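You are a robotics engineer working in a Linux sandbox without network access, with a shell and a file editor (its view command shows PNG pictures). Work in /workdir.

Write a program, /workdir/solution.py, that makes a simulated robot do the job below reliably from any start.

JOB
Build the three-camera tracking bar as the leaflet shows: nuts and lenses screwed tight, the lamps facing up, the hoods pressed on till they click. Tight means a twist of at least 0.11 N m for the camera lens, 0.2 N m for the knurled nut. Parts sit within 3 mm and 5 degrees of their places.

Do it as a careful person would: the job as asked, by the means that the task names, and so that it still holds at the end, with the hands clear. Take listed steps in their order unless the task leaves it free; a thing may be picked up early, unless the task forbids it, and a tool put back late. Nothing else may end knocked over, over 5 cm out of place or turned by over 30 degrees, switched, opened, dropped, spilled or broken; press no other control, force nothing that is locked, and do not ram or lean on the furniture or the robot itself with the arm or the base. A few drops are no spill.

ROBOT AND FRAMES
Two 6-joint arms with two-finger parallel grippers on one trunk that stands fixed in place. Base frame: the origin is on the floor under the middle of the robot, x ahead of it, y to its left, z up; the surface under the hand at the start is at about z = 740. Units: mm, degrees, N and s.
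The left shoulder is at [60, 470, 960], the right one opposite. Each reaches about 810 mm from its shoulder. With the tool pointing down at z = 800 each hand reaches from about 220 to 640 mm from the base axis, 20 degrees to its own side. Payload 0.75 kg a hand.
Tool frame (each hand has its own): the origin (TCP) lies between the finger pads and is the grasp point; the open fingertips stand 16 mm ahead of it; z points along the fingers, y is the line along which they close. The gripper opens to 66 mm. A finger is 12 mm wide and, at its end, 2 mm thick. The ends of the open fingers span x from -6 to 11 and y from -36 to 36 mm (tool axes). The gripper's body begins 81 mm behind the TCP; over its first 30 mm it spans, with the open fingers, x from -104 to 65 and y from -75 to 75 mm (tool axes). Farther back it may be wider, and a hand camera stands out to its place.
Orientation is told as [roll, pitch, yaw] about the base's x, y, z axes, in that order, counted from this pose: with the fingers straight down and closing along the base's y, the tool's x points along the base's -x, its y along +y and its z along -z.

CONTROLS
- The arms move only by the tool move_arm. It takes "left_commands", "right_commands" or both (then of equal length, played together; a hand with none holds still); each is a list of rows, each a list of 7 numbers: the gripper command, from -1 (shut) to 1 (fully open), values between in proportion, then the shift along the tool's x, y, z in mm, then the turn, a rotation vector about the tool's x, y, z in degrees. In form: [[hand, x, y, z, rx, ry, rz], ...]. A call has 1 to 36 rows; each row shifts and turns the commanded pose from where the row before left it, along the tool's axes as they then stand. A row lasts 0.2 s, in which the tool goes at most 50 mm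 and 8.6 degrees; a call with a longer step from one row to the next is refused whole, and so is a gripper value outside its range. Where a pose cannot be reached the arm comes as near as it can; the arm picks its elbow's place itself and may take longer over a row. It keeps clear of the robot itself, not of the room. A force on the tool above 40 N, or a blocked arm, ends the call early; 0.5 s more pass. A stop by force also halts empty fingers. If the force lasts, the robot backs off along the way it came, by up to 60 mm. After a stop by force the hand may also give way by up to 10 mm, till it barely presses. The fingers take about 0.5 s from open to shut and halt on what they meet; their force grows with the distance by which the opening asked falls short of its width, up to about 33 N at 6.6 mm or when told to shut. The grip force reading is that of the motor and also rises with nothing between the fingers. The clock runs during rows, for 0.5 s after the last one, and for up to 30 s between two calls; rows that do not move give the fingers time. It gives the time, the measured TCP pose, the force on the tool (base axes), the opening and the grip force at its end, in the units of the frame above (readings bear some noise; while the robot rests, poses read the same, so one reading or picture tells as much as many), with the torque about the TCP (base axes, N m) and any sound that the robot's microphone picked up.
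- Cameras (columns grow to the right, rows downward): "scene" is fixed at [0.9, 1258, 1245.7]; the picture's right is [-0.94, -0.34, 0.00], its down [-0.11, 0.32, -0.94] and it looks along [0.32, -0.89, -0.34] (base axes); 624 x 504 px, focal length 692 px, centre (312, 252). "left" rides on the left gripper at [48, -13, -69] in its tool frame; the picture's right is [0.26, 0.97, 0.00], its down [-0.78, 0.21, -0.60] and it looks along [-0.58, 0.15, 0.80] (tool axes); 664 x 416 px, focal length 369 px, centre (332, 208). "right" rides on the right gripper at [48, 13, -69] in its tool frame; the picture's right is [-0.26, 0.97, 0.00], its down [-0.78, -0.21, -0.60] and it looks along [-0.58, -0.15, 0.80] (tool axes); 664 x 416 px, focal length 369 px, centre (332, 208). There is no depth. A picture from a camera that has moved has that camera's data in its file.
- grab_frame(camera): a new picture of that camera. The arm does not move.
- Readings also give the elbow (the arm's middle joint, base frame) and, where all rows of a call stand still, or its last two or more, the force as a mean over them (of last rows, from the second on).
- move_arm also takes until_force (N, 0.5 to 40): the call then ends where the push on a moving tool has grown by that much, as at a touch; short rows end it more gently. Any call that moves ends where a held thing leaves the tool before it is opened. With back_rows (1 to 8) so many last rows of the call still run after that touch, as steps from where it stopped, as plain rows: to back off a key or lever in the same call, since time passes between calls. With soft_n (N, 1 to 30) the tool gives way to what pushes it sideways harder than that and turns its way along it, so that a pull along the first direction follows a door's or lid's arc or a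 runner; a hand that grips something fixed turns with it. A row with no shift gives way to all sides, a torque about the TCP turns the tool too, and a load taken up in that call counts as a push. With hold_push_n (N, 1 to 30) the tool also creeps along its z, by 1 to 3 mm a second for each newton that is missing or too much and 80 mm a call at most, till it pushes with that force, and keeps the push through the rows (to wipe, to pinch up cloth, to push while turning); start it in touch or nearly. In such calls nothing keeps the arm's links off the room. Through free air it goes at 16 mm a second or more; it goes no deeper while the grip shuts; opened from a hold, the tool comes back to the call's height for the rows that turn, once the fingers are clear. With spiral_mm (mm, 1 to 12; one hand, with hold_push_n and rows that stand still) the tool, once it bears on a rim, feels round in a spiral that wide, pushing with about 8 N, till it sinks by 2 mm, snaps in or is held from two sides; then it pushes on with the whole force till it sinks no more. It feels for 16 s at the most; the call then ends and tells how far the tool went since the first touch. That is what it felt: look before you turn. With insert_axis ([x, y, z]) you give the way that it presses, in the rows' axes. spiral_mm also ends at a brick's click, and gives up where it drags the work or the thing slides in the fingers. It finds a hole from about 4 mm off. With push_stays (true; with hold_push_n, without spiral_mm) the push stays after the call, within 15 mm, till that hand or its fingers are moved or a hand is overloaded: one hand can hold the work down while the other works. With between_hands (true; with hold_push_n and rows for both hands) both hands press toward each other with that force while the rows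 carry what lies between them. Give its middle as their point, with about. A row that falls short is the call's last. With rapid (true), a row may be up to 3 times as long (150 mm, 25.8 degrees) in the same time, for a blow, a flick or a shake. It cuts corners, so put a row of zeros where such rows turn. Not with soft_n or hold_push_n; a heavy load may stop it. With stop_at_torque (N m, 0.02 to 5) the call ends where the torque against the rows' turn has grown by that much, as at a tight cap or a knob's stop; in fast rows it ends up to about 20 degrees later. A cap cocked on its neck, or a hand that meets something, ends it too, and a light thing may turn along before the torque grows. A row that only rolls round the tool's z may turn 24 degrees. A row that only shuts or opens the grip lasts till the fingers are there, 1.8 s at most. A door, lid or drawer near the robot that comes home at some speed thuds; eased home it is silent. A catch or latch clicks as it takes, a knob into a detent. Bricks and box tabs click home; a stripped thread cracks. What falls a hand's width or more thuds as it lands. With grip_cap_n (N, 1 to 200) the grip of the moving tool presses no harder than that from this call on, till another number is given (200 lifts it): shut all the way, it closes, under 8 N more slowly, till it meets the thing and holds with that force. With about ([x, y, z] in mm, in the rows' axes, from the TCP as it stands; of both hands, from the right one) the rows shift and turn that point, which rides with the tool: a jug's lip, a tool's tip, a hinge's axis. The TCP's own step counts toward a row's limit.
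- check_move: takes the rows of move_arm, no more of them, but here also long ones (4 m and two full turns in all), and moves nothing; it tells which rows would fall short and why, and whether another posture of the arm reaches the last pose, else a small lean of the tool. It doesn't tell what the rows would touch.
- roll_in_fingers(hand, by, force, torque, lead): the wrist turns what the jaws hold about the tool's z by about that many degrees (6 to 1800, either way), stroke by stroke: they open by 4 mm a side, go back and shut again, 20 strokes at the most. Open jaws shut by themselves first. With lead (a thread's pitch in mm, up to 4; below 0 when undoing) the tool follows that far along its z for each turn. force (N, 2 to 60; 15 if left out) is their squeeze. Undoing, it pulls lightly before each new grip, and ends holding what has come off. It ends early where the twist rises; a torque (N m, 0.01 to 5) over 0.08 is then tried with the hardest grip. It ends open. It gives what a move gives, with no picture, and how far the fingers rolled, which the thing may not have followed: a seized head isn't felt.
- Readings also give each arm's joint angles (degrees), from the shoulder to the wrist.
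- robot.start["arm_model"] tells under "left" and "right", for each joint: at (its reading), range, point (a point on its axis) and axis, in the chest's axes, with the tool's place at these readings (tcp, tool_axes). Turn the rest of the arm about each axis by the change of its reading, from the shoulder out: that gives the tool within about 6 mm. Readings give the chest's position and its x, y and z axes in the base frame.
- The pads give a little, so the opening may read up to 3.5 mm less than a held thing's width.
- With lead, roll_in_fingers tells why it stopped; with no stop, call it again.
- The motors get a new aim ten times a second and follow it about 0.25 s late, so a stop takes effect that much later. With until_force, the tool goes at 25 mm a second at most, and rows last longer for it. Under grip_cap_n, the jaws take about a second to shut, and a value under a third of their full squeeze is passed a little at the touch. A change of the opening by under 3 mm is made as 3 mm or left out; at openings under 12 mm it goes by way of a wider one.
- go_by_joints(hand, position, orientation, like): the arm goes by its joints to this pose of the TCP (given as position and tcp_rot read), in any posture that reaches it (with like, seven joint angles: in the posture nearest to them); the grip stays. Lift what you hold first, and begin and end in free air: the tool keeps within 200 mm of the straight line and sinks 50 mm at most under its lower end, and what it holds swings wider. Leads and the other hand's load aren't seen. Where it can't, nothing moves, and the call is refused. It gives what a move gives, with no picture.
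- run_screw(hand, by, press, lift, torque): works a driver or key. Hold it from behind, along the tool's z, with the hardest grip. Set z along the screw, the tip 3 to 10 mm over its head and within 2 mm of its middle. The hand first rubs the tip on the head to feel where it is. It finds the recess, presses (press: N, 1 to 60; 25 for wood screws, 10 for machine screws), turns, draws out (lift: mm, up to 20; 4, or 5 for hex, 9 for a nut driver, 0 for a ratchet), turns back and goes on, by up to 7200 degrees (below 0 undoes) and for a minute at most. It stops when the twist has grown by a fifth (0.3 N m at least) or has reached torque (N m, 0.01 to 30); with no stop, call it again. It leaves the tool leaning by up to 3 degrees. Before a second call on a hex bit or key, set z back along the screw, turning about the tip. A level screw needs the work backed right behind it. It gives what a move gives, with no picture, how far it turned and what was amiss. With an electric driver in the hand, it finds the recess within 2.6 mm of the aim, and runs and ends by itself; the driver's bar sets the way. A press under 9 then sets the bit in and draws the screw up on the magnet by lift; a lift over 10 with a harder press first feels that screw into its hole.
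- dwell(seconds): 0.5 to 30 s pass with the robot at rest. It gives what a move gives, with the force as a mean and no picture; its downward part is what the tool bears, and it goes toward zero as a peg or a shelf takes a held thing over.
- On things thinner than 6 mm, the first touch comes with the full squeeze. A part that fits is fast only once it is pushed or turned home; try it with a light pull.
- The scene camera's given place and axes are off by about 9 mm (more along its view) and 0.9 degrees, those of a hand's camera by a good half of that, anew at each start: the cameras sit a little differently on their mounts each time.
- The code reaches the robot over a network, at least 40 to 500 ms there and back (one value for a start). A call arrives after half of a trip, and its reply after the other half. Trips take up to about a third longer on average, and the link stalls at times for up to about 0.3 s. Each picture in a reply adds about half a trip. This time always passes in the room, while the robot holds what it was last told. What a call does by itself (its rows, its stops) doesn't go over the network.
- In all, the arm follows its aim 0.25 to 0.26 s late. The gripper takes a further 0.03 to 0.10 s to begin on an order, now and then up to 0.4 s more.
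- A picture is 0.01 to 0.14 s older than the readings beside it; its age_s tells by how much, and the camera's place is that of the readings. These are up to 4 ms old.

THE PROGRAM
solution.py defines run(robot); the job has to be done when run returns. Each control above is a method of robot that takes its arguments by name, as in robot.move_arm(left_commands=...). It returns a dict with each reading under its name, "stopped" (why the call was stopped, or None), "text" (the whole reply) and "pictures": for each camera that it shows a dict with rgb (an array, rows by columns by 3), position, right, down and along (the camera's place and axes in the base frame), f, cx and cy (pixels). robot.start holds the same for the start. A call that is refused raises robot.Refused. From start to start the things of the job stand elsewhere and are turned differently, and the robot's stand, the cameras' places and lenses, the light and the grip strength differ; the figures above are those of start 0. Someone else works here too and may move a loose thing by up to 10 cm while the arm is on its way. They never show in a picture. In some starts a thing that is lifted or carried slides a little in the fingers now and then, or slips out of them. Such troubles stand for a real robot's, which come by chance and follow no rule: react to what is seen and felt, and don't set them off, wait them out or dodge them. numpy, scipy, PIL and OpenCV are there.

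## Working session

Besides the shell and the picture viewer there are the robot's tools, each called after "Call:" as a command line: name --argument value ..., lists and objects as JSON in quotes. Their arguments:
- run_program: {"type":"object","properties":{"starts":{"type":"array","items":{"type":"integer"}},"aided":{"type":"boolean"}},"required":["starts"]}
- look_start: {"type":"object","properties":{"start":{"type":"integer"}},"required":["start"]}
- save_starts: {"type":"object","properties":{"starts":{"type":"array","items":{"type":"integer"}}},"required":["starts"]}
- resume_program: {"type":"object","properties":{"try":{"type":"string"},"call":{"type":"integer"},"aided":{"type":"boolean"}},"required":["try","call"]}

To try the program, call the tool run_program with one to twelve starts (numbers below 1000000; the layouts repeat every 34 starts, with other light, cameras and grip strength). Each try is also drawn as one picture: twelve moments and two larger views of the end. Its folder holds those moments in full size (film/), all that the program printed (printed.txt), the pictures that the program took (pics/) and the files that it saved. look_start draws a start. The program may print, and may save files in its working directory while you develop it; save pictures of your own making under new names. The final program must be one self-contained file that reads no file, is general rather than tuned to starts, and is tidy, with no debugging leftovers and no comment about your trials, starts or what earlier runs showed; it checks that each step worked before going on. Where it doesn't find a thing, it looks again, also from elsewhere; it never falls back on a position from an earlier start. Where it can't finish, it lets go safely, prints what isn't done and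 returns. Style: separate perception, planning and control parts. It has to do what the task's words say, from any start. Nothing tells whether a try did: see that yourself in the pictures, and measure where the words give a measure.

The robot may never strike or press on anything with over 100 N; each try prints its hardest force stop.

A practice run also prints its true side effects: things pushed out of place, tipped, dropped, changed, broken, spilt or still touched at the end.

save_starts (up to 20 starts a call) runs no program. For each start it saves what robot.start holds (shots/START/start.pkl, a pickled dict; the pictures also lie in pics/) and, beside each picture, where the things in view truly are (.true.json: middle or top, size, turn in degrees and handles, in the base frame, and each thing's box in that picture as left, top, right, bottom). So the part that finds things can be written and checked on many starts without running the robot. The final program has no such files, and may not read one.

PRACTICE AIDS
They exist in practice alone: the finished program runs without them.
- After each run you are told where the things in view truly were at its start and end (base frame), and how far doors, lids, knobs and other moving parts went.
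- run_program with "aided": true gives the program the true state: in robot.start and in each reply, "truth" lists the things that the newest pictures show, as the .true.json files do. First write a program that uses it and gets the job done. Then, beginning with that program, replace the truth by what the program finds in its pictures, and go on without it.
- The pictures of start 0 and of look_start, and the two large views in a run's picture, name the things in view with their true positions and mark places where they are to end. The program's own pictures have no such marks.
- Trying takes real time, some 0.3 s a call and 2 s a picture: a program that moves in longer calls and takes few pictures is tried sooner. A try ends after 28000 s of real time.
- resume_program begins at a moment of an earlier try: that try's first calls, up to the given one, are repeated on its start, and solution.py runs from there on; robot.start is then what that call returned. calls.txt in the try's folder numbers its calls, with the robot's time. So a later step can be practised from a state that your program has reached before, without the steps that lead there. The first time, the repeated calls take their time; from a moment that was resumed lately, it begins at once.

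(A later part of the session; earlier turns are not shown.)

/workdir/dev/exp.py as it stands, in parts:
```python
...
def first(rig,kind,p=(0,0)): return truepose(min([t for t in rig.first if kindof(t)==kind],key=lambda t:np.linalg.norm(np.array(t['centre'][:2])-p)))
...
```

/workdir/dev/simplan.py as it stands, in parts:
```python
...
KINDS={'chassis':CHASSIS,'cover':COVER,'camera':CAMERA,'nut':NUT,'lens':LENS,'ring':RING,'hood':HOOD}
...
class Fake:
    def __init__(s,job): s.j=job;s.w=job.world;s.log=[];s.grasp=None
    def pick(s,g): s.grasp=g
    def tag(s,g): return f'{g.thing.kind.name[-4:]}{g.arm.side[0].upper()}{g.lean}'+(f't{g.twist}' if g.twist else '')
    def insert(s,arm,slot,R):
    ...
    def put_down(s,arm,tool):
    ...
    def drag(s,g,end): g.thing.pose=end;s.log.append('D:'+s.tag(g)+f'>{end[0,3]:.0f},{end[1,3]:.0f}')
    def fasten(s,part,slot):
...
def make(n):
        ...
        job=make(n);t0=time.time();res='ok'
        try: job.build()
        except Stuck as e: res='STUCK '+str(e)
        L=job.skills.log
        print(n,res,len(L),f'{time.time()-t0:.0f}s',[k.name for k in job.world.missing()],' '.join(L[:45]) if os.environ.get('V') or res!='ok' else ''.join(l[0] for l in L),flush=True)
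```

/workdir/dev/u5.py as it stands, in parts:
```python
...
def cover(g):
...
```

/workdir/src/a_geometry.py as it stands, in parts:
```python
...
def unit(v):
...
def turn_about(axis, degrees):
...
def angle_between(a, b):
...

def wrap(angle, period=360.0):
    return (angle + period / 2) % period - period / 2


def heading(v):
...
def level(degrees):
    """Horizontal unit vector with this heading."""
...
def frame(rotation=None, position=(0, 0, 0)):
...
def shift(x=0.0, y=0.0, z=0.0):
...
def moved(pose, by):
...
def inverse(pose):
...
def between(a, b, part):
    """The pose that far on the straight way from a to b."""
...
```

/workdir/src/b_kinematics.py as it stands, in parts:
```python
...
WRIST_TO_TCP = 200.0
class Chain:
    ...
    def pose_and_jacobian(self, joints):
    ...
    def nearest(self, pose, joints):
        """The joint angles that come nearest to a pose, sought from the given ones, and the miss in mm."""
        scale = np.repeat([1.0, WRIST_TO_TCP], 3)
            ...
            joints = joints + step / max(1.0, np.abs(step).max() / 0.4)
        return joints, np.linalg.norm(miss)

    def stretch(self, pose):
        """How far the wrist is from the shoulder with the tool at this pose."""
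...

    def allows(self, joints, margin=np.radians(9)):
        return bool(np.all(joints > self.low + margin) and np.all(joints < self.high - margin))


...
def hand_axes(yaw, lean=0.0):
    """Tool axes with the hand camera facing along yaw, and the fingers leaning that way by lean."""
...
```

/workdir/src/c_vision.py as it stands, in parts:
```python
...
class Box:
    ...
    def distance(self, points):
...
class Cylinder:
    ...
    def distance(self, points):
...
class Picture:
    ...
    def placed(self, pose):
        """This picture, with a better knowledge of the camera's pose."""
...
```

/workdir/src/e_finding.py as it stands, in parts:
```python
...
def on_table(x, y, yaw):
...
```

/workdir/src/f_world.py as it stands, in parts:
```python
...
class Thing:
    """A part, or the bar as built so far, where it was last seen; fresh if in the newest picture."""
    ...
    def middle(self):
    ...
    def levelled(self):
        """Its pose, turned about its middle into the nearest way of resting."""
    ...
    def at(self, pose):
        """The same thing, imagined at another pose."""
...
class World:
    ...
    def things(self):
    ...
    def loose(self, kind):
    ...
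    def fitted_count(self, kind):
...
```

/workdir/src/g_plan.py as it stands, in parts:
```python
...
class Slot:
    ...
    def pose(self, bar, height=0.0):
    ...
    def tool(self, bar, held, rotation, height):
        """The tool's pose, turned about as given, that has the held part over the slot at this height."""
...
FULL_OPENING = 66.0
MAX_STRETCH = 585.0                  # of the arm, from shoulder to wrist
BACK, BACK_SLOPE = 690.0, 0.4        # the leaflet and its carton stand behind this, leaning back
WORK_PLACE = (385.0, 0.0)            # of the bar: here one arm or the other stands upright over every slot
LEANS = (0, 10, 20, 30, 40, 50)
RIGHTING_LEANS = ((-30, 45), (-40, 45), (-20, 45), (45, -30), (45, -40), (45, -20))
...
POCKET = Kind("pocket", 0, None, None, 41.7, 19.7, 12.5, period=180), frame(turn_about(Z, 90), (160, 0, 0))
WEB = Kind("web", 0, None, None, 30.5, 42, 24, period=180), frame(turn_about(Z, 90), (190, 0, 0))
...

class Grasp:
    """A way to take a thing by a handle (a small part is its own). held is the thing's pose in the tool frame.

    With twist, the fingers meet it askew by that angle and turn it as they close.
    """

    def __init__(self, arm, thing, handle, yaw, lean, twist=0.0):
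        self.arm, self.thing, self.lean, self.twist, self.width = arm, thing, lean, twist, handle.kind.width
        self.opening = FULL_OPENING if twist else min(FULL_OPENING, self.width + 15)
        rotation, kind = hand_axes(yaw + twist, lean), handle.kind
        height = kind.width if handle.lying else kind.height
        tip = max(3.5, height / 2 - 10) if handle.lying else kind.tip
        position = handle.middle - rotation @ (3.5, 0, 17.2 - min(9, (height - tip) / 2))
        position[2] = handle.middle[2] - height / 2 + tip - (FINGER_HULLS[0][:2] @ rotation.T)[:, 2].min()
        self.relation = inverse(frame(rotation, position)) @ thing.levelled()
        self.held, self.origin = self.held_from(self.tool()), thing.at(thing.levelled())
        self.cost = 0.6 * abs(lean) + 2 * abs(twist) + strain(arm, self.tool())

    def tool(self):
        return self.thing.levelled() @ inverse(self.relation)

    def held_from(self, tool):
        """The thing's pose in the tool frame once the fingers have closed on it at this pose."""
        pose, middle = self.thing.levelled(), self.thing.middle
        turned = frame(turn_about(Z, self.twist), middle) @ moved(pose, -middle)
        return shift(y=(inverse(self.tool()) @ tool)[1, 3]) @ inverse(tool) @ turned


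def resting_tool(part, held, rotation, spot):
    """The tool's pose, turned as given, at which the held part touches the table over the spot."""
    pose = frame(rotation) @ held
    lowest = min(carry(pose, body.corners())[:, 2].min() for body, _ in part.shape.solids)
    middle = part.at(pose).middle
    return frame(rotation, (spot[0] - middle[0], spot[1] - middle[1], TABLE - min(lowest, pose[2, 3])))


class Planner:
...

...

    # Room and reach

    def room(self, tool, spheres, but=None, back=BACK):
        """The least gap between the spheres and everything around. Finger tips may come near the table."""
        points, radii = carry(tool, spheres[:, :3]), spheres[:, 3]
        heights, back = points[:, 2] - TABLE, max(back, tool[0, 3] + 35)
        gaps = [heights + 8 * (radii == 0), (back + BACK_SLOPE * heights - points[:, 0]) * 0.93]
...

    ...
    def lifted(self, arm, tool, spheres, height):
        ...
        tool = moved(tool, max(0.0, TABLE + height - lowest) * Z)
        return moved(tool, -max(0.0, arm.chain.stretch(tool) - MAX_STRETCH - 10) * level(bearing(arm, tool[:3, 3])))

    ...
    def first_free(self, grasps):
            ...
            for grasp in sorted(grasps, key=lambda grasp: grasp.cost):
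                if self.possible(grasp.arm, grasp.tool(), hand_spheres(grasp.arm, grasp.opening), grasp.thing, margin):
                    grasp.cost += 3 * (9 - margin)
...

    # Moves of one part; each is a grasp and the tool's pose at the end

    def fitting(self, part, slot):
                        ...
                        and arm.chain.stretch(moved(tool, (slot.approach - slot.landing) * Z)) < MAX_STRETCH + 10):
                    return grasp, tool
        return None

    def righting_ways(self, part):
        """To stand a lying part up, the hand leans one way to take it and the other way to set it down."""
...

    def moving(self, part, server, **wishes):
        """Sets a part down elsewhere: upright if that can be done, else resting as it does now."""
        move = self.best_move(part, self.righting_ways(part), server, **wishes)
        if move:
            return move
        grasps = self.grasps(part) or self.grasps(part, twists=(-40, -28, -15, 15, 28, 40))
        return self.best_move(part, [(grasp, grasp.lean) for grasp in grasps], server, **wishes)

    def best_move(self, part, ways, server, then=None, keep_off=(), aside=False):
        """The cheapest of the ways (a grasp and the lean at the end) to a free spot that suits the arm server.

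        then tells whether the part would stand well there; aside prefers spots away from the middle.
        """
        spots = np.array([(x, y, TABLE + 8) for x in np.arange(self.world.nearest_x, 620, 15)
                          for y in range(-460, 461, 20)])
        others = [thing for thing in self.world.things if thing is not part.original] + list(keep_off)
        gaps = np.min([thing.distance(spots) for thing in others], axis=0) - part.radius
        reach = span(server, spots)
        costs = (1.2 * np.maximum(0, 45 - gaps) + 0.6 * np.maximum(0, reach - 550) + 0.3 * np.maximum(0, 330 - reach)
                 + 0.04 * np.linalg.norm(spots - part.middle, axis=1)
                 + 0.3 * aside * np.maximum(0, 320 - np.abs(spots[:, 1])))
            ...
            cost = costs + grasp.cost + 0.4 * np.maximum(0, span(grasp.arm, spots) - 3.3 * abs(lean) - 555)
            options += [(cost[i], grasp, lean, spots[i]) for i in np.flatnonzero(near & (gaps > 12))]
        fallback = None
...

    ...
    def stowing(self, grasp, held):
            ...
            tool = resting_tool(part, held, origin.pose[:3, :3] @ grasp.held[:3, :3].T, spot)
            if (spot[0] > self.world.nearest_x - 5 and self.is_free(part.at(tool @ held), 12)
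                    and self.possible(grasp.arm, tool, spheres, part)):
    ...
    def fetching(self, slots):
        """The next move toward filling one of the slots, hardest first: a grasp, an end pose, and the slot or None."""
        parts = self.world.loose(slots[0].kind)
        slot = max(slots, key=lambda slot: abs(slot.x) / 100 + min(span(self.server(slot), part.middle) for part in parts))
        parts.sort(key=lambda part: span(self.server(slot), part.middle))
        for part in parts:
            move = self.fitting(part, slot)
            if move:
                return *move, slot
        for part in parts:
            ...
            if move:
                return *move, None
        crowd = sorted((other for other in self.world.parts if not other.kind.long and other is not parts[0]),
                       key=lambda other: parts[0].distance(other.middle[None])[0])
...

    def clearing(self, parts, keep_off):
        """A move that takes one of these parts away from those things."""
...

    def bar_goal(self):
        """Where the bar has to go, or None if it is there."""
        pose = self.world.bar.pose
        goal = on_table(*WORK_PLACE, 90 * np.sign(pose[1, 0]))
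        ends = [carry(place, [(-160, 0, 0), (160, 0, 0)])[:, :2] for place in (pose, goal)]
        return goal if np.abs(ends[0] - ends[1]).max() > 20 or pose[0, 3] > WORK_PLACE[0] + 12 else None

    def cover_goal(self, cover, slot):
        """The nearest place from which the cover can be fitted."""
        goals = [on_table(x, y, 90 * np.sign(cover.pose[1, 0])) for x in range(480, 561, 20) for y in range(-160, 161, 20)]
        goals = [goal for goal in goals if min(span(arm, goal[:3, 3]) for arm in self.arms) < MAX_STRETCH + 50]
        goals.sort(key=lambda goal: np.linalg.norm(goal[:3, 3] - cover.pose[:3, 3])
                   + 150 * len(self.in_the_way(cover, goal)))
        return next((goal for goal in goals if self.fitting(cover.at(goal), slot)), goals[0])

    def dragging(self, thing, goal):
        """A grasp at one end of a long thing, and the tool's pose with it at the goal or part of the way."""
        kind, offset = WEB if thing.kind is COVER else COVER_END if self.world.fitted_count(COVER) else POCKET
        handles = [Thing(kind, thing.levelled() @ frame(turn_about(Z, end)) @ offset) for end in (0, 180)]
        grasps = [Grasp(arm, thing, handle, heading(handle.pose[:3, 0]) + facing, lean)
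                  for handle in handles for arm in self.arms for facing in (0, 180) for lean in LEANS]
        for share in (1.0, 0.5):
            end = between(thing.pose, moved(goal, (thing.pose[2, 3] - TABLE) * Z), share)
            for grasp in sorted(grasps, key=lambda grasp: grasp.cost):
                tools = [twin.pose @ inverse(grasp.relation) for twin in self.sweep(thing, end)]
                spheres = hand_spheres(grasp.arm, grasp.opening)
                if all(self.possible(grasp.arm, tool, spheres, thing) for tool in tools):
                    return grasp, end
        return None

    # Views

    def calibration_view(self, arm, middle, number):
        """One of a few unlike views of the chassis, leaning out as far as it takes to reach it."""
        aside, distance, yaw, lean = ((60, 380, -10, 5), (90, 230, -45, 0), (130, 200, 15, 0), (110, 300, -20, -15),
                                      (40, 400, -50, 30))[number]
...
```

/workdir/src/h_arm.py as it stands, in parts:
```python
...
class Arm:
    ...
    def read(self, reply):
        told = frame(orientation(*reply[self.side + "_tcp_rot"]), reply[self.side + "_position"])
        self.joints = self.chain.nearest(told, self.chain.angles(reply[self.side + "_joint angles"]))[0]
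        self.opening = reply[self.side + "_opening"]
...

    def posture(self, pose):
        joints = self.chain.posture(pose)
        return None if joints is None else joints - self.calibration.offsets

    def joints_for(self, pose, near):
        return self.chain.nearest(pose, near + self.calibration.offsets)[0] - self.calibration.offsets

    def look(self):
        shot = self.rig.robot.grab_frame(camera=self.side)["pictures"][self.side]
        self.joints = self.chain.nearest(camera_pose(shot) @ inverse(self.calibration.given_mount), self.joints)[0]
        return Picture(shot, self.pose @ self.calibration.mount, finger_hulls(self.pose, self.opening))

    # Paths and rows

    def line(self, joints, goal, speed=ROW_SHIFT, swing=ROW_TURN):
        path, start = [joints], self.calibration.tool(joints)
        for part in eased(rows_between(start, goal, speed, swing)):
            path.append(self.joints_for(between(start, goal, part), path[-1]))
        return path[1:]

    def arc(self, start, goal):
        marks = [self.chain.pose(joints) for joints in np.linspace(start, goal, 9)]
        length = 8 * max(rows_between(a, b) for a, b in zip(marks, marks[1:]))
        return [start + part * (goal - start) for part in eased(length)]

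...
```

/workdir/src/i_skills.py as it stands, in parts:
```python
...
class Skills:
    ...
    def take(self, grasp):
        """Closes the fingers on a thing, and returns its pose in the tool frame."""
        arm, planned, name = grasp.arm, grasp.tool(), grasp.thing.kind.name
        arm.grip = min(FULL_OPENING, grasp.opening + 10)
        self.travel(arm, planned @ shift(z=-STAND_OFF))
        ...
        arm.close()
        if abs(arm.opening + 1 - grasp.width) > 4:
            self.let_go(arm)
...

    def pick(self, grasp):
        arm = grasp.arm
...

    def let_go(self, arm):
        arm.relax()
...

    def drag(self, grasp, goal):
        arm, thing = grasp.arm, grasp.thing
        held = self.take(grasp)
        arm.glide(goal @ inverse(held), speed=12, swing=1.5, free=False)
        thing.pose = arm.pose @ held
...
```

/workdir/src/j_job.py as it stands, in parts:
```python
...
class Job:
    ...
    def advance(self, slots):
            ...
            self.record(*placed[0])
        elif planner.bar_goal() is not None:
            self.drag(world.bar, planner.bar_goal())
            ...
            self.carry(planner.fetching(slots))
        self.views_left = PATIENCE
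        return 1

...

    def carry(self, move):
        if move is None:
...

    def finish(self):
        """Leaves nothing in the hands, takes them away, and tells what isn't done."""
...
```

```bash
cd /workdir; python - <<'E'
p='dev/simplan.py';s=open(p).read()
s=s.replace("        try: job.build()\n","""        import signal
        def alarm(*a): raise Stuck('time')
        signal.signal(signal.SIGALRM,alarm);signal.alarm(25)
        try: job.build()
""").replace("        L=job.skills.log\n","""        signal.alarm(0);L=job.skills.log
        if res!='ok': print('   left',[(p.kind.name[-4:],*p.middle[:2].round().tolist(),round(heading(p.pose[:3,2 if p.lying else 0]))) for p in job.world.parts],'nx',job.world.nearest_x)
""").replace("L[:45]","L[:30]")
open(p,'w').write(s)
E
cd dev; (timeout 570 python simplan.py $(seq 5 16) > /tmp/a.txt 2>&1 &  timeout 570 python simplan.py 18 $(seq 23 33) > /tmp/b.txt 2>&1; wait); cat /tmp/a.txt /tmp/b.txt | cut -c1-760
```

```text
   left [('ring', 315.0, -216.0, 109), ('ring', 381.0, -460.0, 45), ('ring', 371.0, -354.0, -30), ('hood', 501.0, -320.0, -175), ('lens', 672.0, 94.0, -86), ('hood', 576.0, -420.0, 135), ('hood', 471.0, -420.0, 120)] nx 306.0
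5 STUCK time 105 25s [] S:meraL0(341,41>486,400) S:meraL0(400,197>396,440) S:hoodR0(382,-125>501,-320) S:nutL0(367,117>501,320) D:ssisL0>385,0 S:meraL0(486,400>306,20) I:meraR0 I:meraL0 I:meraL0 D:overL10>560,120 I:overL30 I:nutL20 I:nutL0 R:lensL-30(306,287>306,20) I:lensR0 R:lensL-30(419,341>426,340) I:lensL0 S:hoodR30(637,-151>576,-420) S:hoodR10(612,-323>471,-420) S:ringR0(429,-253>381,-460) S:hoodR0(501,-320>501,-320) S:hoodR0(501,-320>501,-320) S:hoodR0(501,-320>501,-320) S:hoodR0(501,-320>501,-320) S:hoodR0(501,-320>501,-320) S:hoodR0(501,-320>501,-320) S:hoodR0(501,-320>501,-320) S:hoodR0(501,-320>501,-320) S:hoodR0(501,-320>501,-320) S:hoodR0(501,-320>501,-320)
Traceback (most recent call last):
  File "/workdir/dev/simplan.py", line 33, in alarm
    def alarm(*a): raise Stuck('time')
                   ^^^^^^^^^^^^^^^^^^^
j_job.Stuck: time

The above exception was the direct cause of the following exception:

Traceback (most recent call last):
  File "/workdir/dev/simplan.py", line 35, in <module>
    try: job.build()
         ~~~~~~~~~^^
  File "/workdir/src/j_job.py", line 64, in build
    moves += self.advance(self.open_slots(slots))
             ~~~~~~~~~~~~^^^^^^^^^^^^^^^^^^^^^^^^
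  File "/workdir/src/j_job.py", line 101, in advance
    self.carry(planner.fetching(slots))
               ~~~~~~~~~~~~~~~~^^^^^^^
  File "/workdir/src/g_plan.py", line 321, in fetching
    move = self.moving(part, self.server(slot), then=lambda result: self.fitting(result, slot))
  File "/workdir/src/g_plan.py", line 254, in moving
    return self.best_move(part, [(grasp, grasp.lean) for grasp in grasps], server, **wishes)
           ~~~~~~~~~~~~~~^^^^^^^^^^^^^^^^^^^^^^^^^^^^^^^^^^^^^^^^^^^^^^^^^^^^^^^^^^^^^^^^^^^
  File "/workdir/src/g_plan.py", line 278, in best_move
    if self.righting_ways(result) if result.lying else then is None or then(result):
                                                                       ~~~~^^^^^^^^
  File "/workdir/src/g_plan.py", line 321, in <lambda>
    move = self.moving(part, self.server(slot), then=lambda result: self.fitting(result, slot))
                                                                    ~~~~~~~~~~~~^^^^^^^^^^^^^^
  File "/workdir/src/g_plan.py", line 229, in fitting
    for grasp in self.grasps(part, (20, 30) if part.kind.long else LEANS[:3]):
                 ~~~~~~~~~~~^^^^^^^^^^^^^^^^^^^^^^^^^^^^^^^^^^^^^^^^^^^^^^^^^
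  File "/workdir/src/g_plan.py", line 210, in grasps
    found += self.first_free([Grasp(arm, part, part, yaw, lean, twist) for twist in twists
                              ~~~~~^^^^^^^^^^^^^^^^^^^^^^^^^^^^^^^^^^^
  File "/workdir/src/g_plan.py", line 130, in __init__
    self.held, self.origin = self.held_from(self.tool()), thing.at(thing.levelled())
                             ~~~~~~~~~~~~~~^^^^^^^^^^^^^
  File "/workdir/src/g_plan.py", line 138, in held_from
    pose, middle = self.thing.levelled(), self.thing.middle
                   ~~~~~~~~~~~~~~~~~~~^^
  File "/workdir/src/f_world.py", line 36, in levelled
    return frame(turn_between(axis, rest) @ self.pose[:3, :3], self.middle) @ shift(z=-self.kind.height / 2)
                 ~~~~~~~~~~~~^^^^^^^^^^^^
  File "/workdir/src/a_geometry.py", line 39, in turn_between
    return turn(unit(axis) * np.arctan2(np.linalg.norm(axis), a @ b))
                ~~~~^^^^^^
  File "/workdir/src/a_geometry.py", line 19, in unit
    return v / np.maximum(np.linalg.norm(v, axis=-1, keepdims=True), 1e-12)
                          ~~~~~~~~~~~~~~^^^^^^^^^^^^^^^^^^^^^^^^^^^
TypeError: 'axis' must be None, an integer or a tuple of integers
   left [('ring', 604.0, -420.0, 90), ('ring', 589.0, -320.0, -40), ('ring', 517.0, -447.0, 69), ('hood', 364.0, -320.0, 155), ('lens', 721.0, 299.0, -80), ('hood', 469.0, -320.0, -10), ('hood', 400.0, -420.0, 11)] nx 319.0
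18 STUCK time 87 25s [] S:meraL0(391,213>469,320) S:hoodR0(361,-130>364,-320) S:hoodR0(342,-208>469,-320) S:nutR0(446,-227>544,-360) D:ssisL0>385,0 S:meraL40(373,320>484,-60) I:meraR10 I:meraL0 I:meraL0 D:overL30>560,100 I:overL30 I:nutL0 I:nutR0 R:lensL-30(550,410>484,20) S:lensR30(484,20>484,-120) S:lensL30(651,413>604,420) I:lensR0 R:lensL-20(604,420>604,420) I:lensL0 S:ringR10(586,-262>604,-420) S:ringR10(628,-334>589,-320) S:ringR0(589,-320>589,-320) S:ringR0(589,-320>589,-320) S:ringR0(589,-320>589,-320) S:ringR0(589,-320>589,-320) S:ringR0(589,-320>589,-320) S:ringR0(589,-320>589,-320) S:ringR0(589,-320>589,-320) S:ringR0(589,-320>589,-320) S:ringR0(589,-320>589,-320)
   left [('ring', 486.0, -80.0, -95), ('ring', 426.0, -400.0, 140), ('ring', 589.0, -375.0, 93), ('hood', 408.0, -308.0, 53), ('hood', 498.0, -327.0, -157), ('hood', 704.0, -210.0, -87)] nx 321.0
23 STUCK time 21 25s [] S:ringR0(422,-97>426,-400) S:nutL0(435,145>426,420) D:ssisL0>385,0 S:meraL40(557,295>486,-60) I:meraR10 I:meraL0 I:meraL20 D:overL20>560,100 I:overL30 I:nutL20 I:nutL0 R:lensL-30(413,335>486,20) S:lensR30(486,20>486,-140) I:lensR0 S:lensL0(321,483>396,460) R:lensL-30(396,460>396,460) I:lensL0 R:lensL45(518,356>516,360) I:lensL0 S:ringR20(597,-249>486,-20) S:ringR30(486,-20>486,-80)
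24 ok 29 7s [] SSSRSDSIIIDIIISISRIRISIIISIII
25 ok 25 5s [] SRSDIIIDIIIRIISRISIIISIII
   left [('ring', 666.0, -501.0, -25), ('ring', 487.0, -80.0, 130), ('ring', 453.0, -347.0, -66), ('hood', 423.0, -516.0, -169), ('hood', 585.0, -401.0, -17), ('hood', 740.0, -390.0, -113)] nx 367.0
26 STUCK time 22 25s [] S:ringR0(386,-221>367,-320) R:lensL-20(369,105>367,320) R:lensL-30(389,224>457,320) S:nutR0(367,-156>382,-400) D:ssisR0>385,0 S:meraL40(571,337>487,-60) I:meraR10 I:meraL10 S:meraL50(727,253>592,340) I:meraL0 D:overR20>560,-100 I:overR30 I:nutL10 I:nutR0 S:lensL30(367,320>472,-60) I:lensR10 I:lensL0 S:lensL30(683,349>592,340) R:lensL-30(592,340>592,340) I:lensL0 S:ringR20(367,-320>487,-20) S:ringR20(487,-20>487,-80)
27 ok 29 25s [] SRSSSDIIIDIIIRSIISRISSIIISIII
28 ok 24 4s [] SSDIIIDIIIRIRIRISIIISIII
29 ok 28 6s [] SSDSIISIDIIIRISRIRISIIISIISI
   left [('hood', 743.0, -312.0, 171)] nx 302.0
30 STUCK no part can be taken as the things lie 26 5s [] S:ringR0(357,-212>497,-380) S:meraL0(350,155>437,320) S:hoodR0(312,-18>572,-320) D:ssisL0>385,0 S:meraL0(333,338>302,0) I:meraR0 I:meraL0 I:meraL0 D:overR10>500,-20 I:overR30 I:nutL20 I:nutL0 R:lensL-30(349,270>302,20) I:lensR0 S:lensL0(492,442>497,440) R:lensL45(497,440>497,440) I:lensL0 R:lensL45(556,244>557,240) I:lensL0 S:ringR0(397,-369>302,-20) I:ringL0 I:ringR0 I:ringR20 S:hoodR0(480,-282>302,-20) I:hoodL0 I:hoodR0
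   left [('over', 605.0, 50.0, -90), ('ring', 489.0, -257.0, 5), ('ring', 560.0, -207.0, 141), ('mera', 756.0, 330.0, -2), ('ring', 656.0, -223.0, 49), ('lens', 360.0, 277.0, -78), ('hood', 465.0, -380.0, 140), ('lens', 600.0, 400.0, 0), ('hood', 408.0, -295.0, -139), ('lens', 468.0, 376.0, 38), ('hood', 573.0, -354.0, 104), ('nut', 539.0, 339.0, 61), ('nut', 375.0, -380.0, -130)] nx 360.0
31 STUCK time 94 25s [] S:meraL0(392,184>375,380) S:hoodR0(375,-87>465,-380) S:nutR0(371,-21>375,-380) D:ssisL0>385,0 S:meraL40t40(674,192>480,-80) I:meraR10 I:meraL0 S:lensL20(628,318>600,400) R:lensL-20(600,400>600,400) S:lensL0(600,400>600,400) S:lensL0(600,400>600,400) S:lensL0(600,400>600,400) S:lensL0(600,400>600,400) S:lensL0(600,400>600,400) S:lensL0(600,400>600,400) S:lensL0(600,400>600,400) S:lensL0(600,400>600,400) S:lensL0(600,400>600,400) S:lensL0(600,400>600,400) S:lensL0(600,400>600,400) S:lensL0(600,400>600,400) S:lensL0(600,400>600,400) S:lensL0(600,400>600,400) S:lensL0(600,400>600,400) S:lensL0(600,400>600,400) S:lensL0(600,400>600,400) S:lensL0(600,400>600,400) S:lensL0(600,400>600,400) S:lensL0(600,400>600,400) S:lensL0(600,400>6
32 ok 26 4s [] SSSDSIIIDIIIRIRIRIIIISIISI
   left [('ring', 425.0, -483.0, -25), ('ring', 555.0, -526.0, -44), ('ring', 343.0, -306.0, 121), ('lens', 507.0, 370.0, -101), ('hood', 527.0, -361.0, -69), ('lens', 443.0, 440.0, -40), ('hood', 727.0, -287.0, 74), ('lens', 593.0, 380.0, -40), ('hood', 696.0, -409.0, 36)] nx 323.0
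33 STUCK no nut is found 11 2s ['nut'] S:meraL0(379,111>428,320) R:lensL-30(425,192>443,440) R:lensL-20(363,209>593,380) D:ssisR0>385,0 S:meraL40(428,320>473,-80) I:meraR10 I:meraL0 I:meraL20 D:overL20>540,80 I:overL30 I:nutR20
```

```bash
cd /workdir/dev; cat > /tmp/t.py <<'E'
import sys;sys.path.insert(0,'/workdir/dev')
from simplan import *
for n in range(34):
    T=things(n);print(n,[(t['name'],t['centre'],t['size'],t['yaw']) for t in T if t['name'].split()[-1] not in KINDS],[(t['name'][-4:],*t['centre'][:2]) for t in T if t['centre'][0]>690 and t['name'].split()[-1] in KINDS])
job=make(30);pl=job.planner;w=job.world;a=pl.arms[1]
p=[p for p in w.parts if p.middle[0]>740][0];w.parts=[p]
for lean in(40,50):
  for yaw in(-30,-15,0,15,30,45):
    g=Grasp(a,p,p,yaw,lean,0);T=g.tool();sp=hand_spheres(a,g.opening);pts=carry(T,sp[:,:3]);print(lean,yaw,round(a.chain.stretch(T)),round(pl.room(T,sp,p)),a.posture(T) is not None,(pts[:,2]-sp[:,3]-740).min().round(),(T[0,3]+35+.4*(pts[:,2]-740)-pts[:,0]-sp[:,3]).min().round())
E
python /tmp/t.py
```

```text
0 [] []
1 [] []
2 [] []
3 [] []
4 [] []
5 [] []
6 [] [('hood', 730.0, -240.0)]
7 [] []
8 [] []
9 [] []
10 [] []
11 [] []
12 [] []
13 [] []
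14 [] [('lens', 735.0, 409.0)]
15 [] []
16 [] [('ring', 748.0, -328.0)]
17 [] []
18 [] [('lens', 721.0, 299.0)]
19 [] [('hood', 710.0, -359.0)]
20 [] []
21 [] []
22 [] []
23 [] [('hood', 704.0, -210.0)]
24 [] []
25 [] []
26 [] [('mera', 727.0, 253.0), ('hood', 740.0, -390.0)]
27 [] []
28 [] []
29 [] [('mera', 691.0, 359.0), ('hood', 699.0, -262.0)]
30 [] [('hood', 743.0, -312.0)]
31 [] [('mera', 756.0, 330.0)]
32 [] []
33 [] [('hood', 727.0, -287.0), ('hood', 696.0, -409.0)]
40 -30 613 14 False 14.0 15.0
40 -15 590 21 False 14.0 23.0
40 0 575 22 False 14.0 31.0
40 15 571 21 False 14.0 23.0
40 30 578 14 False 14.0 15.0
40 45 595 9 False 14.0 10.0
50 -30 599 13 False 14.0 14.0
50 -15 570 20 False 14.0 21.0
50 0 552 21 False 14.0 30.0
50 15 547 20 False 14.0 21.0
50 30 556 13 False 14.0 14.0
50 45 577 8 False 14.0 9.0
```

```bash
cd /workdir; python - <<'E'
p='src/b_kinematics.py';s=open(p).read()
old=s[s.index("    def posture(self, pose):"):s.index("    def allows(")]
new='''    def posture(self, pose):
        """Joint angles for a pose with the elbow up and the wrist bent down, or None."""
        wrist = pose[:3, 3] - WRIST_TO_TCP * pose[:3, 2] - self.shoulder
        upper, fore = self.points[2] - self.points[1], self.points[4] - self.points[2]
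        a, b, c = np.linalg.norm([upper, fore, wrist], axis=1)
        if not abs(a - b) < c < a + b:
            return None
        ahead, outward = np.cross(self.axes[1], Z), unit(wrist * (1, 1, 0))
        rise = np.arcsin(wrist[2] / c)
        upper_rise = rise + np.arccos((a * a + c * c - b * b) / (2 * a * c))
        fore_rise = rise - np.arccos((b * b + c * c - a * a) / (2 * b * c))
        forearm = outward * np.cos(fore_rise) + Z * np.sin(fore_rise)
        joints = self.home.copy()
        joints[0] += angle_about(self.axes[0], ahead, outward)
        joints[1] += np.arctan2(upper[2], upper @ ahead) - upper_rise
        joints[2] += np.arctan2(fore[2], fore @ ahead) - fore_rise - (joints[1] - self.home[1])
        joints[3] = angle_about(forearm, -Z, pose[:3, 2]) * np.sign(self.axes[3] @ fore)
        joints[4] = np.radians(angle_between(forearm, pose[:3, 2]))
        now, jacobian = self.pose_and_jacobian(joints)
        joints[5] = wrap(joints[5] + angle_about(jacobian[3:, 5], now[:3, 0], pose[:3, 0]), 2 * np.pi)
        usable = joints[4] > np.radians(12) and abs(joints[3]) < np.radians(110) and self.allows(joints)
        return self.nearest(pose, joints) if usable else None

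'''
s=s.replace(old,new)
s=s.replace('''        """The joint angles that come nearest to a pose, sought from the given ones, and the miss in mm."""''','''        """The joint angles that come nearest to a pose, sought from the given ones."""''')
s=s.replace("        return joints, np.linalg.norm(miss)\n","        return joints\n")
open(p,'w').write(s)
p='src/a_geometry.py';s=open(p).read()
s=s.replace('''def wrap(''','''def angle_about(axis, a, b):
    """The turn about a unit axis, in radians, that takes direction a toward direction b."""
    return np.arctan2(np.cross(a, b) @ axis, a @ b - (a @ axis) * (b @ axis))


def wrap(''',1)
open(p,'w').write(s)
p='src/h_arm.py';s=open(p).read()
s=s.replace('''reply[self.side + "_joint angles"]))[0]''','''reply[self.side + "_joint angles"]))''').replace("near + self.calibration.offsets)[0] -","near + self.calibration.offsets) -").replace("given_mount), self.joints)[0]","given_mount), self.joints)")
open(p,'w').write(s)
E
cd dev; cat > /tmp/t.py <<'E'
import sys;sys.path.insert(0,'/workdir/dev')
from simplan import *
rng=np.random.default_rng(0)
for n in(0,7,30):
  job=make(n)
  for a in job.planner.arms:
    e=[];t0=time.time()
    for k in range(300):
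        q=np.radians([rng.uniform(-70,70),rng.uniform(-30,60),rng.uniform(25,130),rng.uniform(-100,100),rng.uniform(15,110),rng.uniform(-160,160)])
        r=a.chain.posture(a.chain.pose(q));e.append(99 if r is None else np.degrees(abs(r-q).max()))
    print(np.sort(e)[-5:],(time.time()-t0)/300)
pl=job.planner;w=job.world;a=pl.arms[1]
p=[p for p in w.parts if p.middle[0]>740][0];w.parts=[p]
for lean in(40,50):
  for yaw in(-15,0,15,30,45):
    g=Grasp(a,p,p,yaw,lean,0);T=g.tool();q=a.posture(T);print(lean,yaw,round(a.chain.stretch(T)),None if q is None else np.degrees(q))
E
python /tmp/t.py
```

```text
[ 99.    99.   184.51 193.12 201.97] 0.0008877420425415039
[  0.03   0.04  99.    99.   360.  ] 0.0008925112088521321
[ 0.01 99.   99.   99.   99.  ] 0.0009424869219462077
[99. 99. 99. 99. 99.] 0.0009152881304423014
[99. 99. 99. 99. 99.] 0.0009612965583801269
[ 0.01  0.01  0.01  0.25 99.  ] 0.0010808054606119791
40 -15 590 None
40 0 575 None
40 15 571 None
40 30 578 None
40 45 595 None
50 -15 570 None
50 0 552 [ 16.73  61.03  59.59 -50.71  16.53  60.4 ]
50 15 547 None
50 30 556 None
50 45 577 None
```

```bash
cd /workdir; python - <<'E'
p='src/b_kinematics.py';s=open(p).read()
s=s.replace("margin=np.radians(9)):","margin=np.radians([9, 2.5, 5, 9, 9, 9])):")
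open(p,'w').write(s)
p='src/g_plan.py';s=open(p).read()
s=s.replace('''WORK_PLACE = (385.0, 0.0)            # of the bar: here one arm or the other stands upright over every slot
''','''FRONT = 362.0                        # from here on, if not before, the table bears a part
UPRIGHT_SPAN = 581.0                 # how far from the shoulder the hand can stand upright over the bar
''')
old=s[s.index("class Grasp:"):s.index("def resting_tool(")]
new='''class Grasp:
    """A way to take a thing by a handle (a small part is its own). held is the thing's pose in the tool frame.

    With twist, the fingers meet it askew by that angle, which is good enough for dragging it.
    """

    def __init__(self, arm, thing, handle, yaw, lean, twist=0.0):
        self.arm, self.thing, self.lean, self.twist, self.width = arm, thing, lean, twist, handle.kind.width
        self.opening = FULL_OPENING if twist else min(FULL_OPENING, self.width + 15)
        rotation, kind = hand_axes(yaw + twist, lean), handle.kind
        height = kind.width if handle.lying else kind.height
        tip = max(3.5, height / 2 - 10) if handle.lying else kind.tip
        position = handle.middle - rotation @ (3.5, 0, 17.2 - min(9, (height - tip) / 2))
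        position[2] = handle.middle[2] - height / 2 + tip - (FINGER_HULLS[0][:2] @ rotation.T)[:, 2].min()
        self.origin, self.planned = thing.at(thing.levelled()), frame(rotation, position)
        self.held = inverse(self.planned) @ self.origin.pose
        self.cost = 0.6 * abs(lean) + 2 * abs(twist) + strain(arm, self.planned)

    def tool(self):
        """The tool's pose for the thing as last seen."""
        return self.thing.levelled() @ inverse(self.held)

    def held_from(self, tool):
        """The thing's pose in the tool frame once the fingers have closed on it at this pose."""
        return shift(y=(inverse(self.tool()) @ tool)[1, 3]) @ inverse(tool) @ self.thing.levelled()


class Move:
    """A grasp, and the tool's pose at the end: the thing is carried there, perhaps into a slot, or dragged."""

    def __init__(self, grasp, tool, slot=None, drags=False):
        self.grasp, self.tool, self.slot, self.drags = grasp, tool, slot, drags


'''
s=s.replace(old,new)
s=s.replace("grasp.arm, grasp.tool(), hand_spheres","grasp.arm, grasp.planned, hand_spheres")
s=s.replace("    # Moves of one part; each is a grasp and the tool's pose at the end\n","    # Moves of one part\n")
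s=s.replace("                    return grasp, tool\n        return None\n\n    def righting_ways","                    return Move(grasp, tool, slot)\n        return None\n\n    def righting_ways")
old=s[s.index("    def moving(self"):s.index("    def best_move(self")]
new='''    def moving(self, part, server, **wishes):
        """Sets a part down elsewhere: upright if that can be done, else resting as it does now."""
        return (self.best_move(part, self.righting_ways(part), server, **wishes)
                or self.best_move(part, [(grasp, grasp.lean) for grasp in self.grasps(part)], server, **wishes)
                or self.pulling(part))

    def pulling(self, part):
        """Drags a part that can't be taken squarely a little way toward the arm."""
        for grasp in self.grasps(part, twists=(-40, -28, -15, 15, 28, 40)):
            for length, away in itertools.product((60, 40, 25), (0, 30, -30, 60, -60)):
                goal = moved(grasp.origin.pose, -length * level(bearing(grasp.arm, part.middle) + away))
                if self.can_drag(grasp, goal) and all(self.is_free(twin, 6) for twin in self.sweep(part, goal)[1:]):
                    return Move(grasp, goal @ inverse(grasp.held), drags=True)
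        return None

'''
s=s.replace(old,new)
s=s.replace("np.arange(self.world.nearest_x, 620, 15)","np.arange(self.front, 620, 15)")
s=s.replace('''        costs = (1.2''','''        ways_gone = np.linalg.norm(spots - part.middle, axis=1)
        costs = (1.2''').replace("0.04 * np.linalg.norm(spots - part.middle, axis=1)","0.04 * ways_gone")
s=s.replace("np.flatnonzero(near & (gaps > 12))","np.flatnonzero(near & (gaps > 8) & (ways_gone > 60 * aside))")
s=s.replace('''                    return grasp, tool
                if fallback is None and (result.lying != part.lying or np.linalg.norm(spot - part.middle) > 60):
                    fallback = grasp, tool''','''                    return Move(grasp, tool)
                if fallback is None and (result.lying != part.lying or np.linalg.norm(spot - part.middle) > 60):
                    fallback = Move(grasp, tool)''')
s=s.replace("spot[0] > self.world.nearest_x - 5","spot[0] > self.front - 5")
s=s.replace('''    # Room and reach
''','''    # Room and reach

    @property
    def front(self):
        return min(FRONT, self.world.nearest_x)
''')
s=s.replace("                return *move, slot","                return move").replace("                return *move, None","                return move")
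s=s.replace('''hardest first: a grasp, an end pose, and the slot or None."""''','''the hardest first."""''')
old=s[s.index("    def bar_goal(self"):s.index("    def cover_goal(self")]
new='''    def bar_goal(self):
        """Where the bar has to go, or None if it may stay.

        One arm or the other must stand upright over each slot, and parts pass from arm to arm in front of it.
        """
        def suits(pose, spare):
            places = carry(pose, np.outer(STATIONS + STUDS, X))
            return (np.min([span(arm, places) for arm in self.arms], axis=0).max() < UPRIGHT_SPAN - spare
                    and pose[0, 3] > self.front + 70 + spare / 2 and abs(pose[0, 0]) < 0.15)

        bar = self.world.bar
        if suits(bar.pose, 0):
            return None
        goals = [on_table(x, y, 90 * np.sign(bar.pose[1, 0])) for x in range(377, 440, 10) for y in (-120, -40, 40, 120)]
        return min((goal for goal in goals if suits(goal, 8)), key=lambda goal: self.effort(bar, goal))

    def effort(self, thing, goal):
        return np.linalg.norm(goal[:3, 3] - thing.pose[:3, 3]) + 150 * len(self.in_the_way(thing, goal))

'''
s=s.replace(old,new)
old=s[s.index("    def cover_goal(self"):s.index("    # Views")]
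new='''    def cover_goal(self, cover, slot):
        """The nearest place behind the bar from which the cover can be fitted."""
        goals = [on_table(self.world.bar.pose[0, 3] + x, y, 90 * np.sign(cover.pose[1, 0]))
                 for x in range(90, 171, 20) for y in range(-240, 241, 20)]
        goals = [goal for goal in goals if min(span(arm, goal[:3, 3]) for arm in self.arms) < MAX_STRETCH + 50]
        goals.sort(key=lambda goal: self.effort(cover, goal))
        return next((goal for goal in goals if self.fitting(cover.at(goal), slot)), goals[0])

    def can_drag(self, grasp, goal):
        spheres = hand_spheres(grasp.arm, grasp.opening)
        return all(self.possible(grasp.arm, twin.pose @ inverse(grasp.held), spheres, grasp.thing)
                   for twin in self.sweep(grasp.thing, goal))

    def dragging(self, thing, goal):
        """Clears the way of a long thing, or if it is clear, drags it by one end, all or half of the way."""
        blockers = self.in_the_way(thing, goal)
        kind, offset = WEB if thing.kind is COVER else COVER_END if self.world.fitted_count(COVER) else POCKET
        handles = [Thing(kind, thing.levelled() @ frame(turn_about(Z, end)) @ offset) for end in (0, 180)]
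        grasps = [Grasp(arm, thing, handle, heading(handle.pose[:3, 0]) + facing, lean)
                  for handle in handles for arm in self.arms for facing in (0, 180) for lean in LEANS]
        for share in () if blockers else (1.0, 0.5):
            end = between(thing.pose, moved(goal, (thing.pose[2, 3] - TABLE) * Z), share)
            for grasp in sorted(grasps, key=lambda grasp: grasp.cost):
                if self.can_drag(grasp, end):
                    return Move(grasp, end @ inverse(grasp.held), drags=True)
        return self.clearing(blockers or self.neighbours(thing), self.sweep(thing, goal))

'''
s=s.replace(old,new)
old=s[s.index("        crowd = sorted("):s.index("    def clearing(self")]
new='''        return self.clearing(self.neighbours(parts[0]), parts[:1])

    def neighbours(self, thing):
        others = [part for part in self.world.parts if not part.kind.long and part is not thing]
        return sorted(others, key=lambda part: thing.distance(part.middle[None])[0])[:3]

'''
s=s.replace(old,new)
s=s.replace('''        parts = self.world.loose(slots[0].kind)
''','''        parts = self.world.loose(slots[0].kind)
        if parts[0].kind is COVER:
            return self.fitting(parts[0], slots[0]) or self.dragging(parts[0], self.cover_goal(parts[0], slots[0]))
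''')
open(p,'w').write(s)

p='src/i_skills.py';s=open(p).read()
s=s.replace("        arm, planned, name = grasp.arm, grasp.tool(), grasp.thing.kind.name\n","        arm, planned, name = grasp.arm, grasp.planned, grasp.thing.kind.name\n")
s=s.replace("        if abs(arm.opening + 1 - grasp.width) > 4:","        if not -5 < arm.opening - grasp.width < 3 + abs(grasp.twist) / 2:")
old=s[s.index("    def pick(self"):s.index("    def let_go(")]
new='''    def make(self, move):
        grasp, arm = move.grasp, move.grasp.arm
        held = self.take(grasp)
        if move.drags:
            return self.drag(arm, grasp.thing, held, move.tool @ grasp.held)
        arm.load, arm.held, self.grasp = grasp.thing, held, grasp
        if move.slot:
            return self.insert(arm, move.slot, move.tool[:3, :3])
        return self.put_down(arm, move.tool)

'''
s=s.replace(old,new)
s=s.replace('''    def drag(self, grasp, goal):
        arm, thing = grasp.arm, grasp.thing
        held = self.take(grasp)
''','''    def drag(self, arm, thing, held, goal):
''')
open(p,'w').write(s)

p='src/j_job.py';s=open(p).read()
old=s[s.index("        elif planner.bar_goal() is not None:"):s.index("        self.views_left = PATIENCE\n        return 1")]
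new='''        elif (goal := planner.bar_goal()) is not None:
            self.make(planner.dragging(world.bar, goal))
        elif placed:
            skills.fasten(*placed[0])
            self.record(*placed[0])
        else:
            self.make(planner.fetching(slots))
'''
s=s.replace(old,new)
old=s[s.index("    def carry(self"):s.index("    def finish(self")]
new='''    def make(self, move):
        if move is None:
            raise Stuck("no part can be taken as the things lie")
        self.skills.make(move)

'''
s=s.replace(old,new)
open(p,'w').write(s)

p='dev/simplan.py';s=open(p).read()
s=s.replace("    def pick(s,g): s.grasp=g\n","""    def make(s,m):
        s.grasp=g=m.grasp
        if m.drags: s.drag(g,m.tool@g.held)
        elif m.slot: s.insert(g.arm,m.slot,m.tool[:3,:3])
        else: s.put_down(g.arm,m.tool)
""").replace("def alarm(*a): raise Stuck('time')","def alarm(*a): raise KeyboardInterrupt('time')").replace("except Stuck as e","except (Stuck,KeyboardInterrupt,TypeError) as e").replace("<598","<592")
open(p,'w').write(s)
E
cd dev; (timeout 570 python simplan.py $(seq 0 16) > /tmp/a.txt 2>&1 &  timeout 570 python simplan.py $(seq 17 33) > /tmp/b.txt 2>&1; wait); cat /tmp/a.txt /tmp/b.txt | cut -c1-700
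```

```text
0 ok 23 2s [] IISIIIIRIRIRISISISIISII
1 ok 22 2s [] SIISIDIIIRIRIRIIIISIII
2 ok 25 3s [] DSIISIDIISIRIRIRISIIISIII
3 ok 23 4s [] RDIIIDIISISRIIRIIIISIII
4 ok 22 3s [] SDIIIIIIRIRIRISIIISIII
5 ok 27 5s [] SSDIIIDIIIRIRIDDSRISIIISIII
6 ok 25 4s [] DSIIIDIIIRISRIRISIIISISII
7 ok 22 3s [] DSIIIDIIIRIRIRIIIISIII
8 ok 23 3s [] DIIIDIISISRIRIRISIIIIII
9 ok 22 3s [] SDISIIDIIIRIRIRIIIIIII
10 ok 23 3s [] DIIIDISIIRIRIRISIIISIII
   left [('ring', 318.0, -94.0, -27), ('ring', 384.0, -413.0, 55), ('ring', 402.0, -229.0, -129), ('lens', 608.0, 289.0, -132), ('hood', 607.0, -427.0, 132), ('lens', 453.0, 369.0, -149), ('hood', 558.0, -326.0, -112), ('lens', 688.0, 326.0, -85), ('hood', 296.0, -347.0, 130)] nx 296.0
11 STUCK no nut is found 6 1s ['nut'] S:meraL0(307,171>296,20) I:meraR0 I:meraL0 I:meraL0 D:overL0>515,-40 I:overR30
12 ok 22 2s [] SIIIDIIIRIRIRISIIISIII
13 ok 22 3s [] DSIIIDIIIRIRIRISIIIIII
14 ok 27 4s [] SSSRSSDIIIDIIIRIIRISIIISIII
15 ok 25 3s [] DSIISIDIIISRIRIRISIIISIII
16 ok 24 4s [] SIIISDIIIRIRIRISIISISIII
17 ok 23 2s [] DIIIIIIRIRIDSRISIIISIII
18 ok 28 4s [] SDSIIIDIIIRISRIDDSRISIIISIII
19 ok 27 7s [] SSRSSDSIIIDIIIRIIRIIIISIISI
20 ok 22 3s [] DIIIDIIISRIRIRISIIIIII
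21 ok 23 4s [] SSDIIIDIIIRIRIRIIIISIII
22 ok 21 3s [] IIIDIIIRIRIRISIIISIII
23 ok 27 5s [] SSDSIIIDISIIRIRIRISIIISIISI
24 ok 27 5s [] SSRDIIIDIIIISRIRISISIISISII
25 ok 22 3s [] RDIIIDIIIRIISRISIIIIII
26 ok 27 3s [] SRDSIISIDIIIRIISRISIIISIISI
27 ok 25 4s [] SSDIIIDIIIRIRISRISIIISIII
28 ok 23 3s [] SDIIIDIIIRIRIRISIIISIII
29 ok 23 2s [] IISIDIIIRISRIRISIIIIISI
30 ok 25 3s [] DSIIIDIIIRISRISRISIIIIISI
31 ok 27 3s [] SSDSIISIDIIIRIRISRISIIISIII
32 ok 23 3s [] DSIIIDIIIRIRIRIIIISIISI
   left [('ring', 425.0, -483.0, -25), ('ring', 555.0, -526.0, -44), ('ring', 343.0, -306.0, 121), ('lens', 507.0, 370.0, -101), ('hood', 527.0, -361.0, -69), ('lens', 425.0, 192.0, 20), ('hood', 727.0, -287.0, 74), ('lens', 363.0, 209.0, 77), ('hood', 696.0, -409.0, 36)] nx 323.0
33 STUCK no nut is found 11 2s ['nut'] S:meraL0(379,111>428,320) D:ssisR0>437,-120 S:meraL0(428,320>323,0) I:meraR0 S:meraL0(363,380>323,0) I:meraL0 S:meraL30(639,295>323,0) I:meraR0 D:overL20>527,-40 I:overR30 I:nutR0
```

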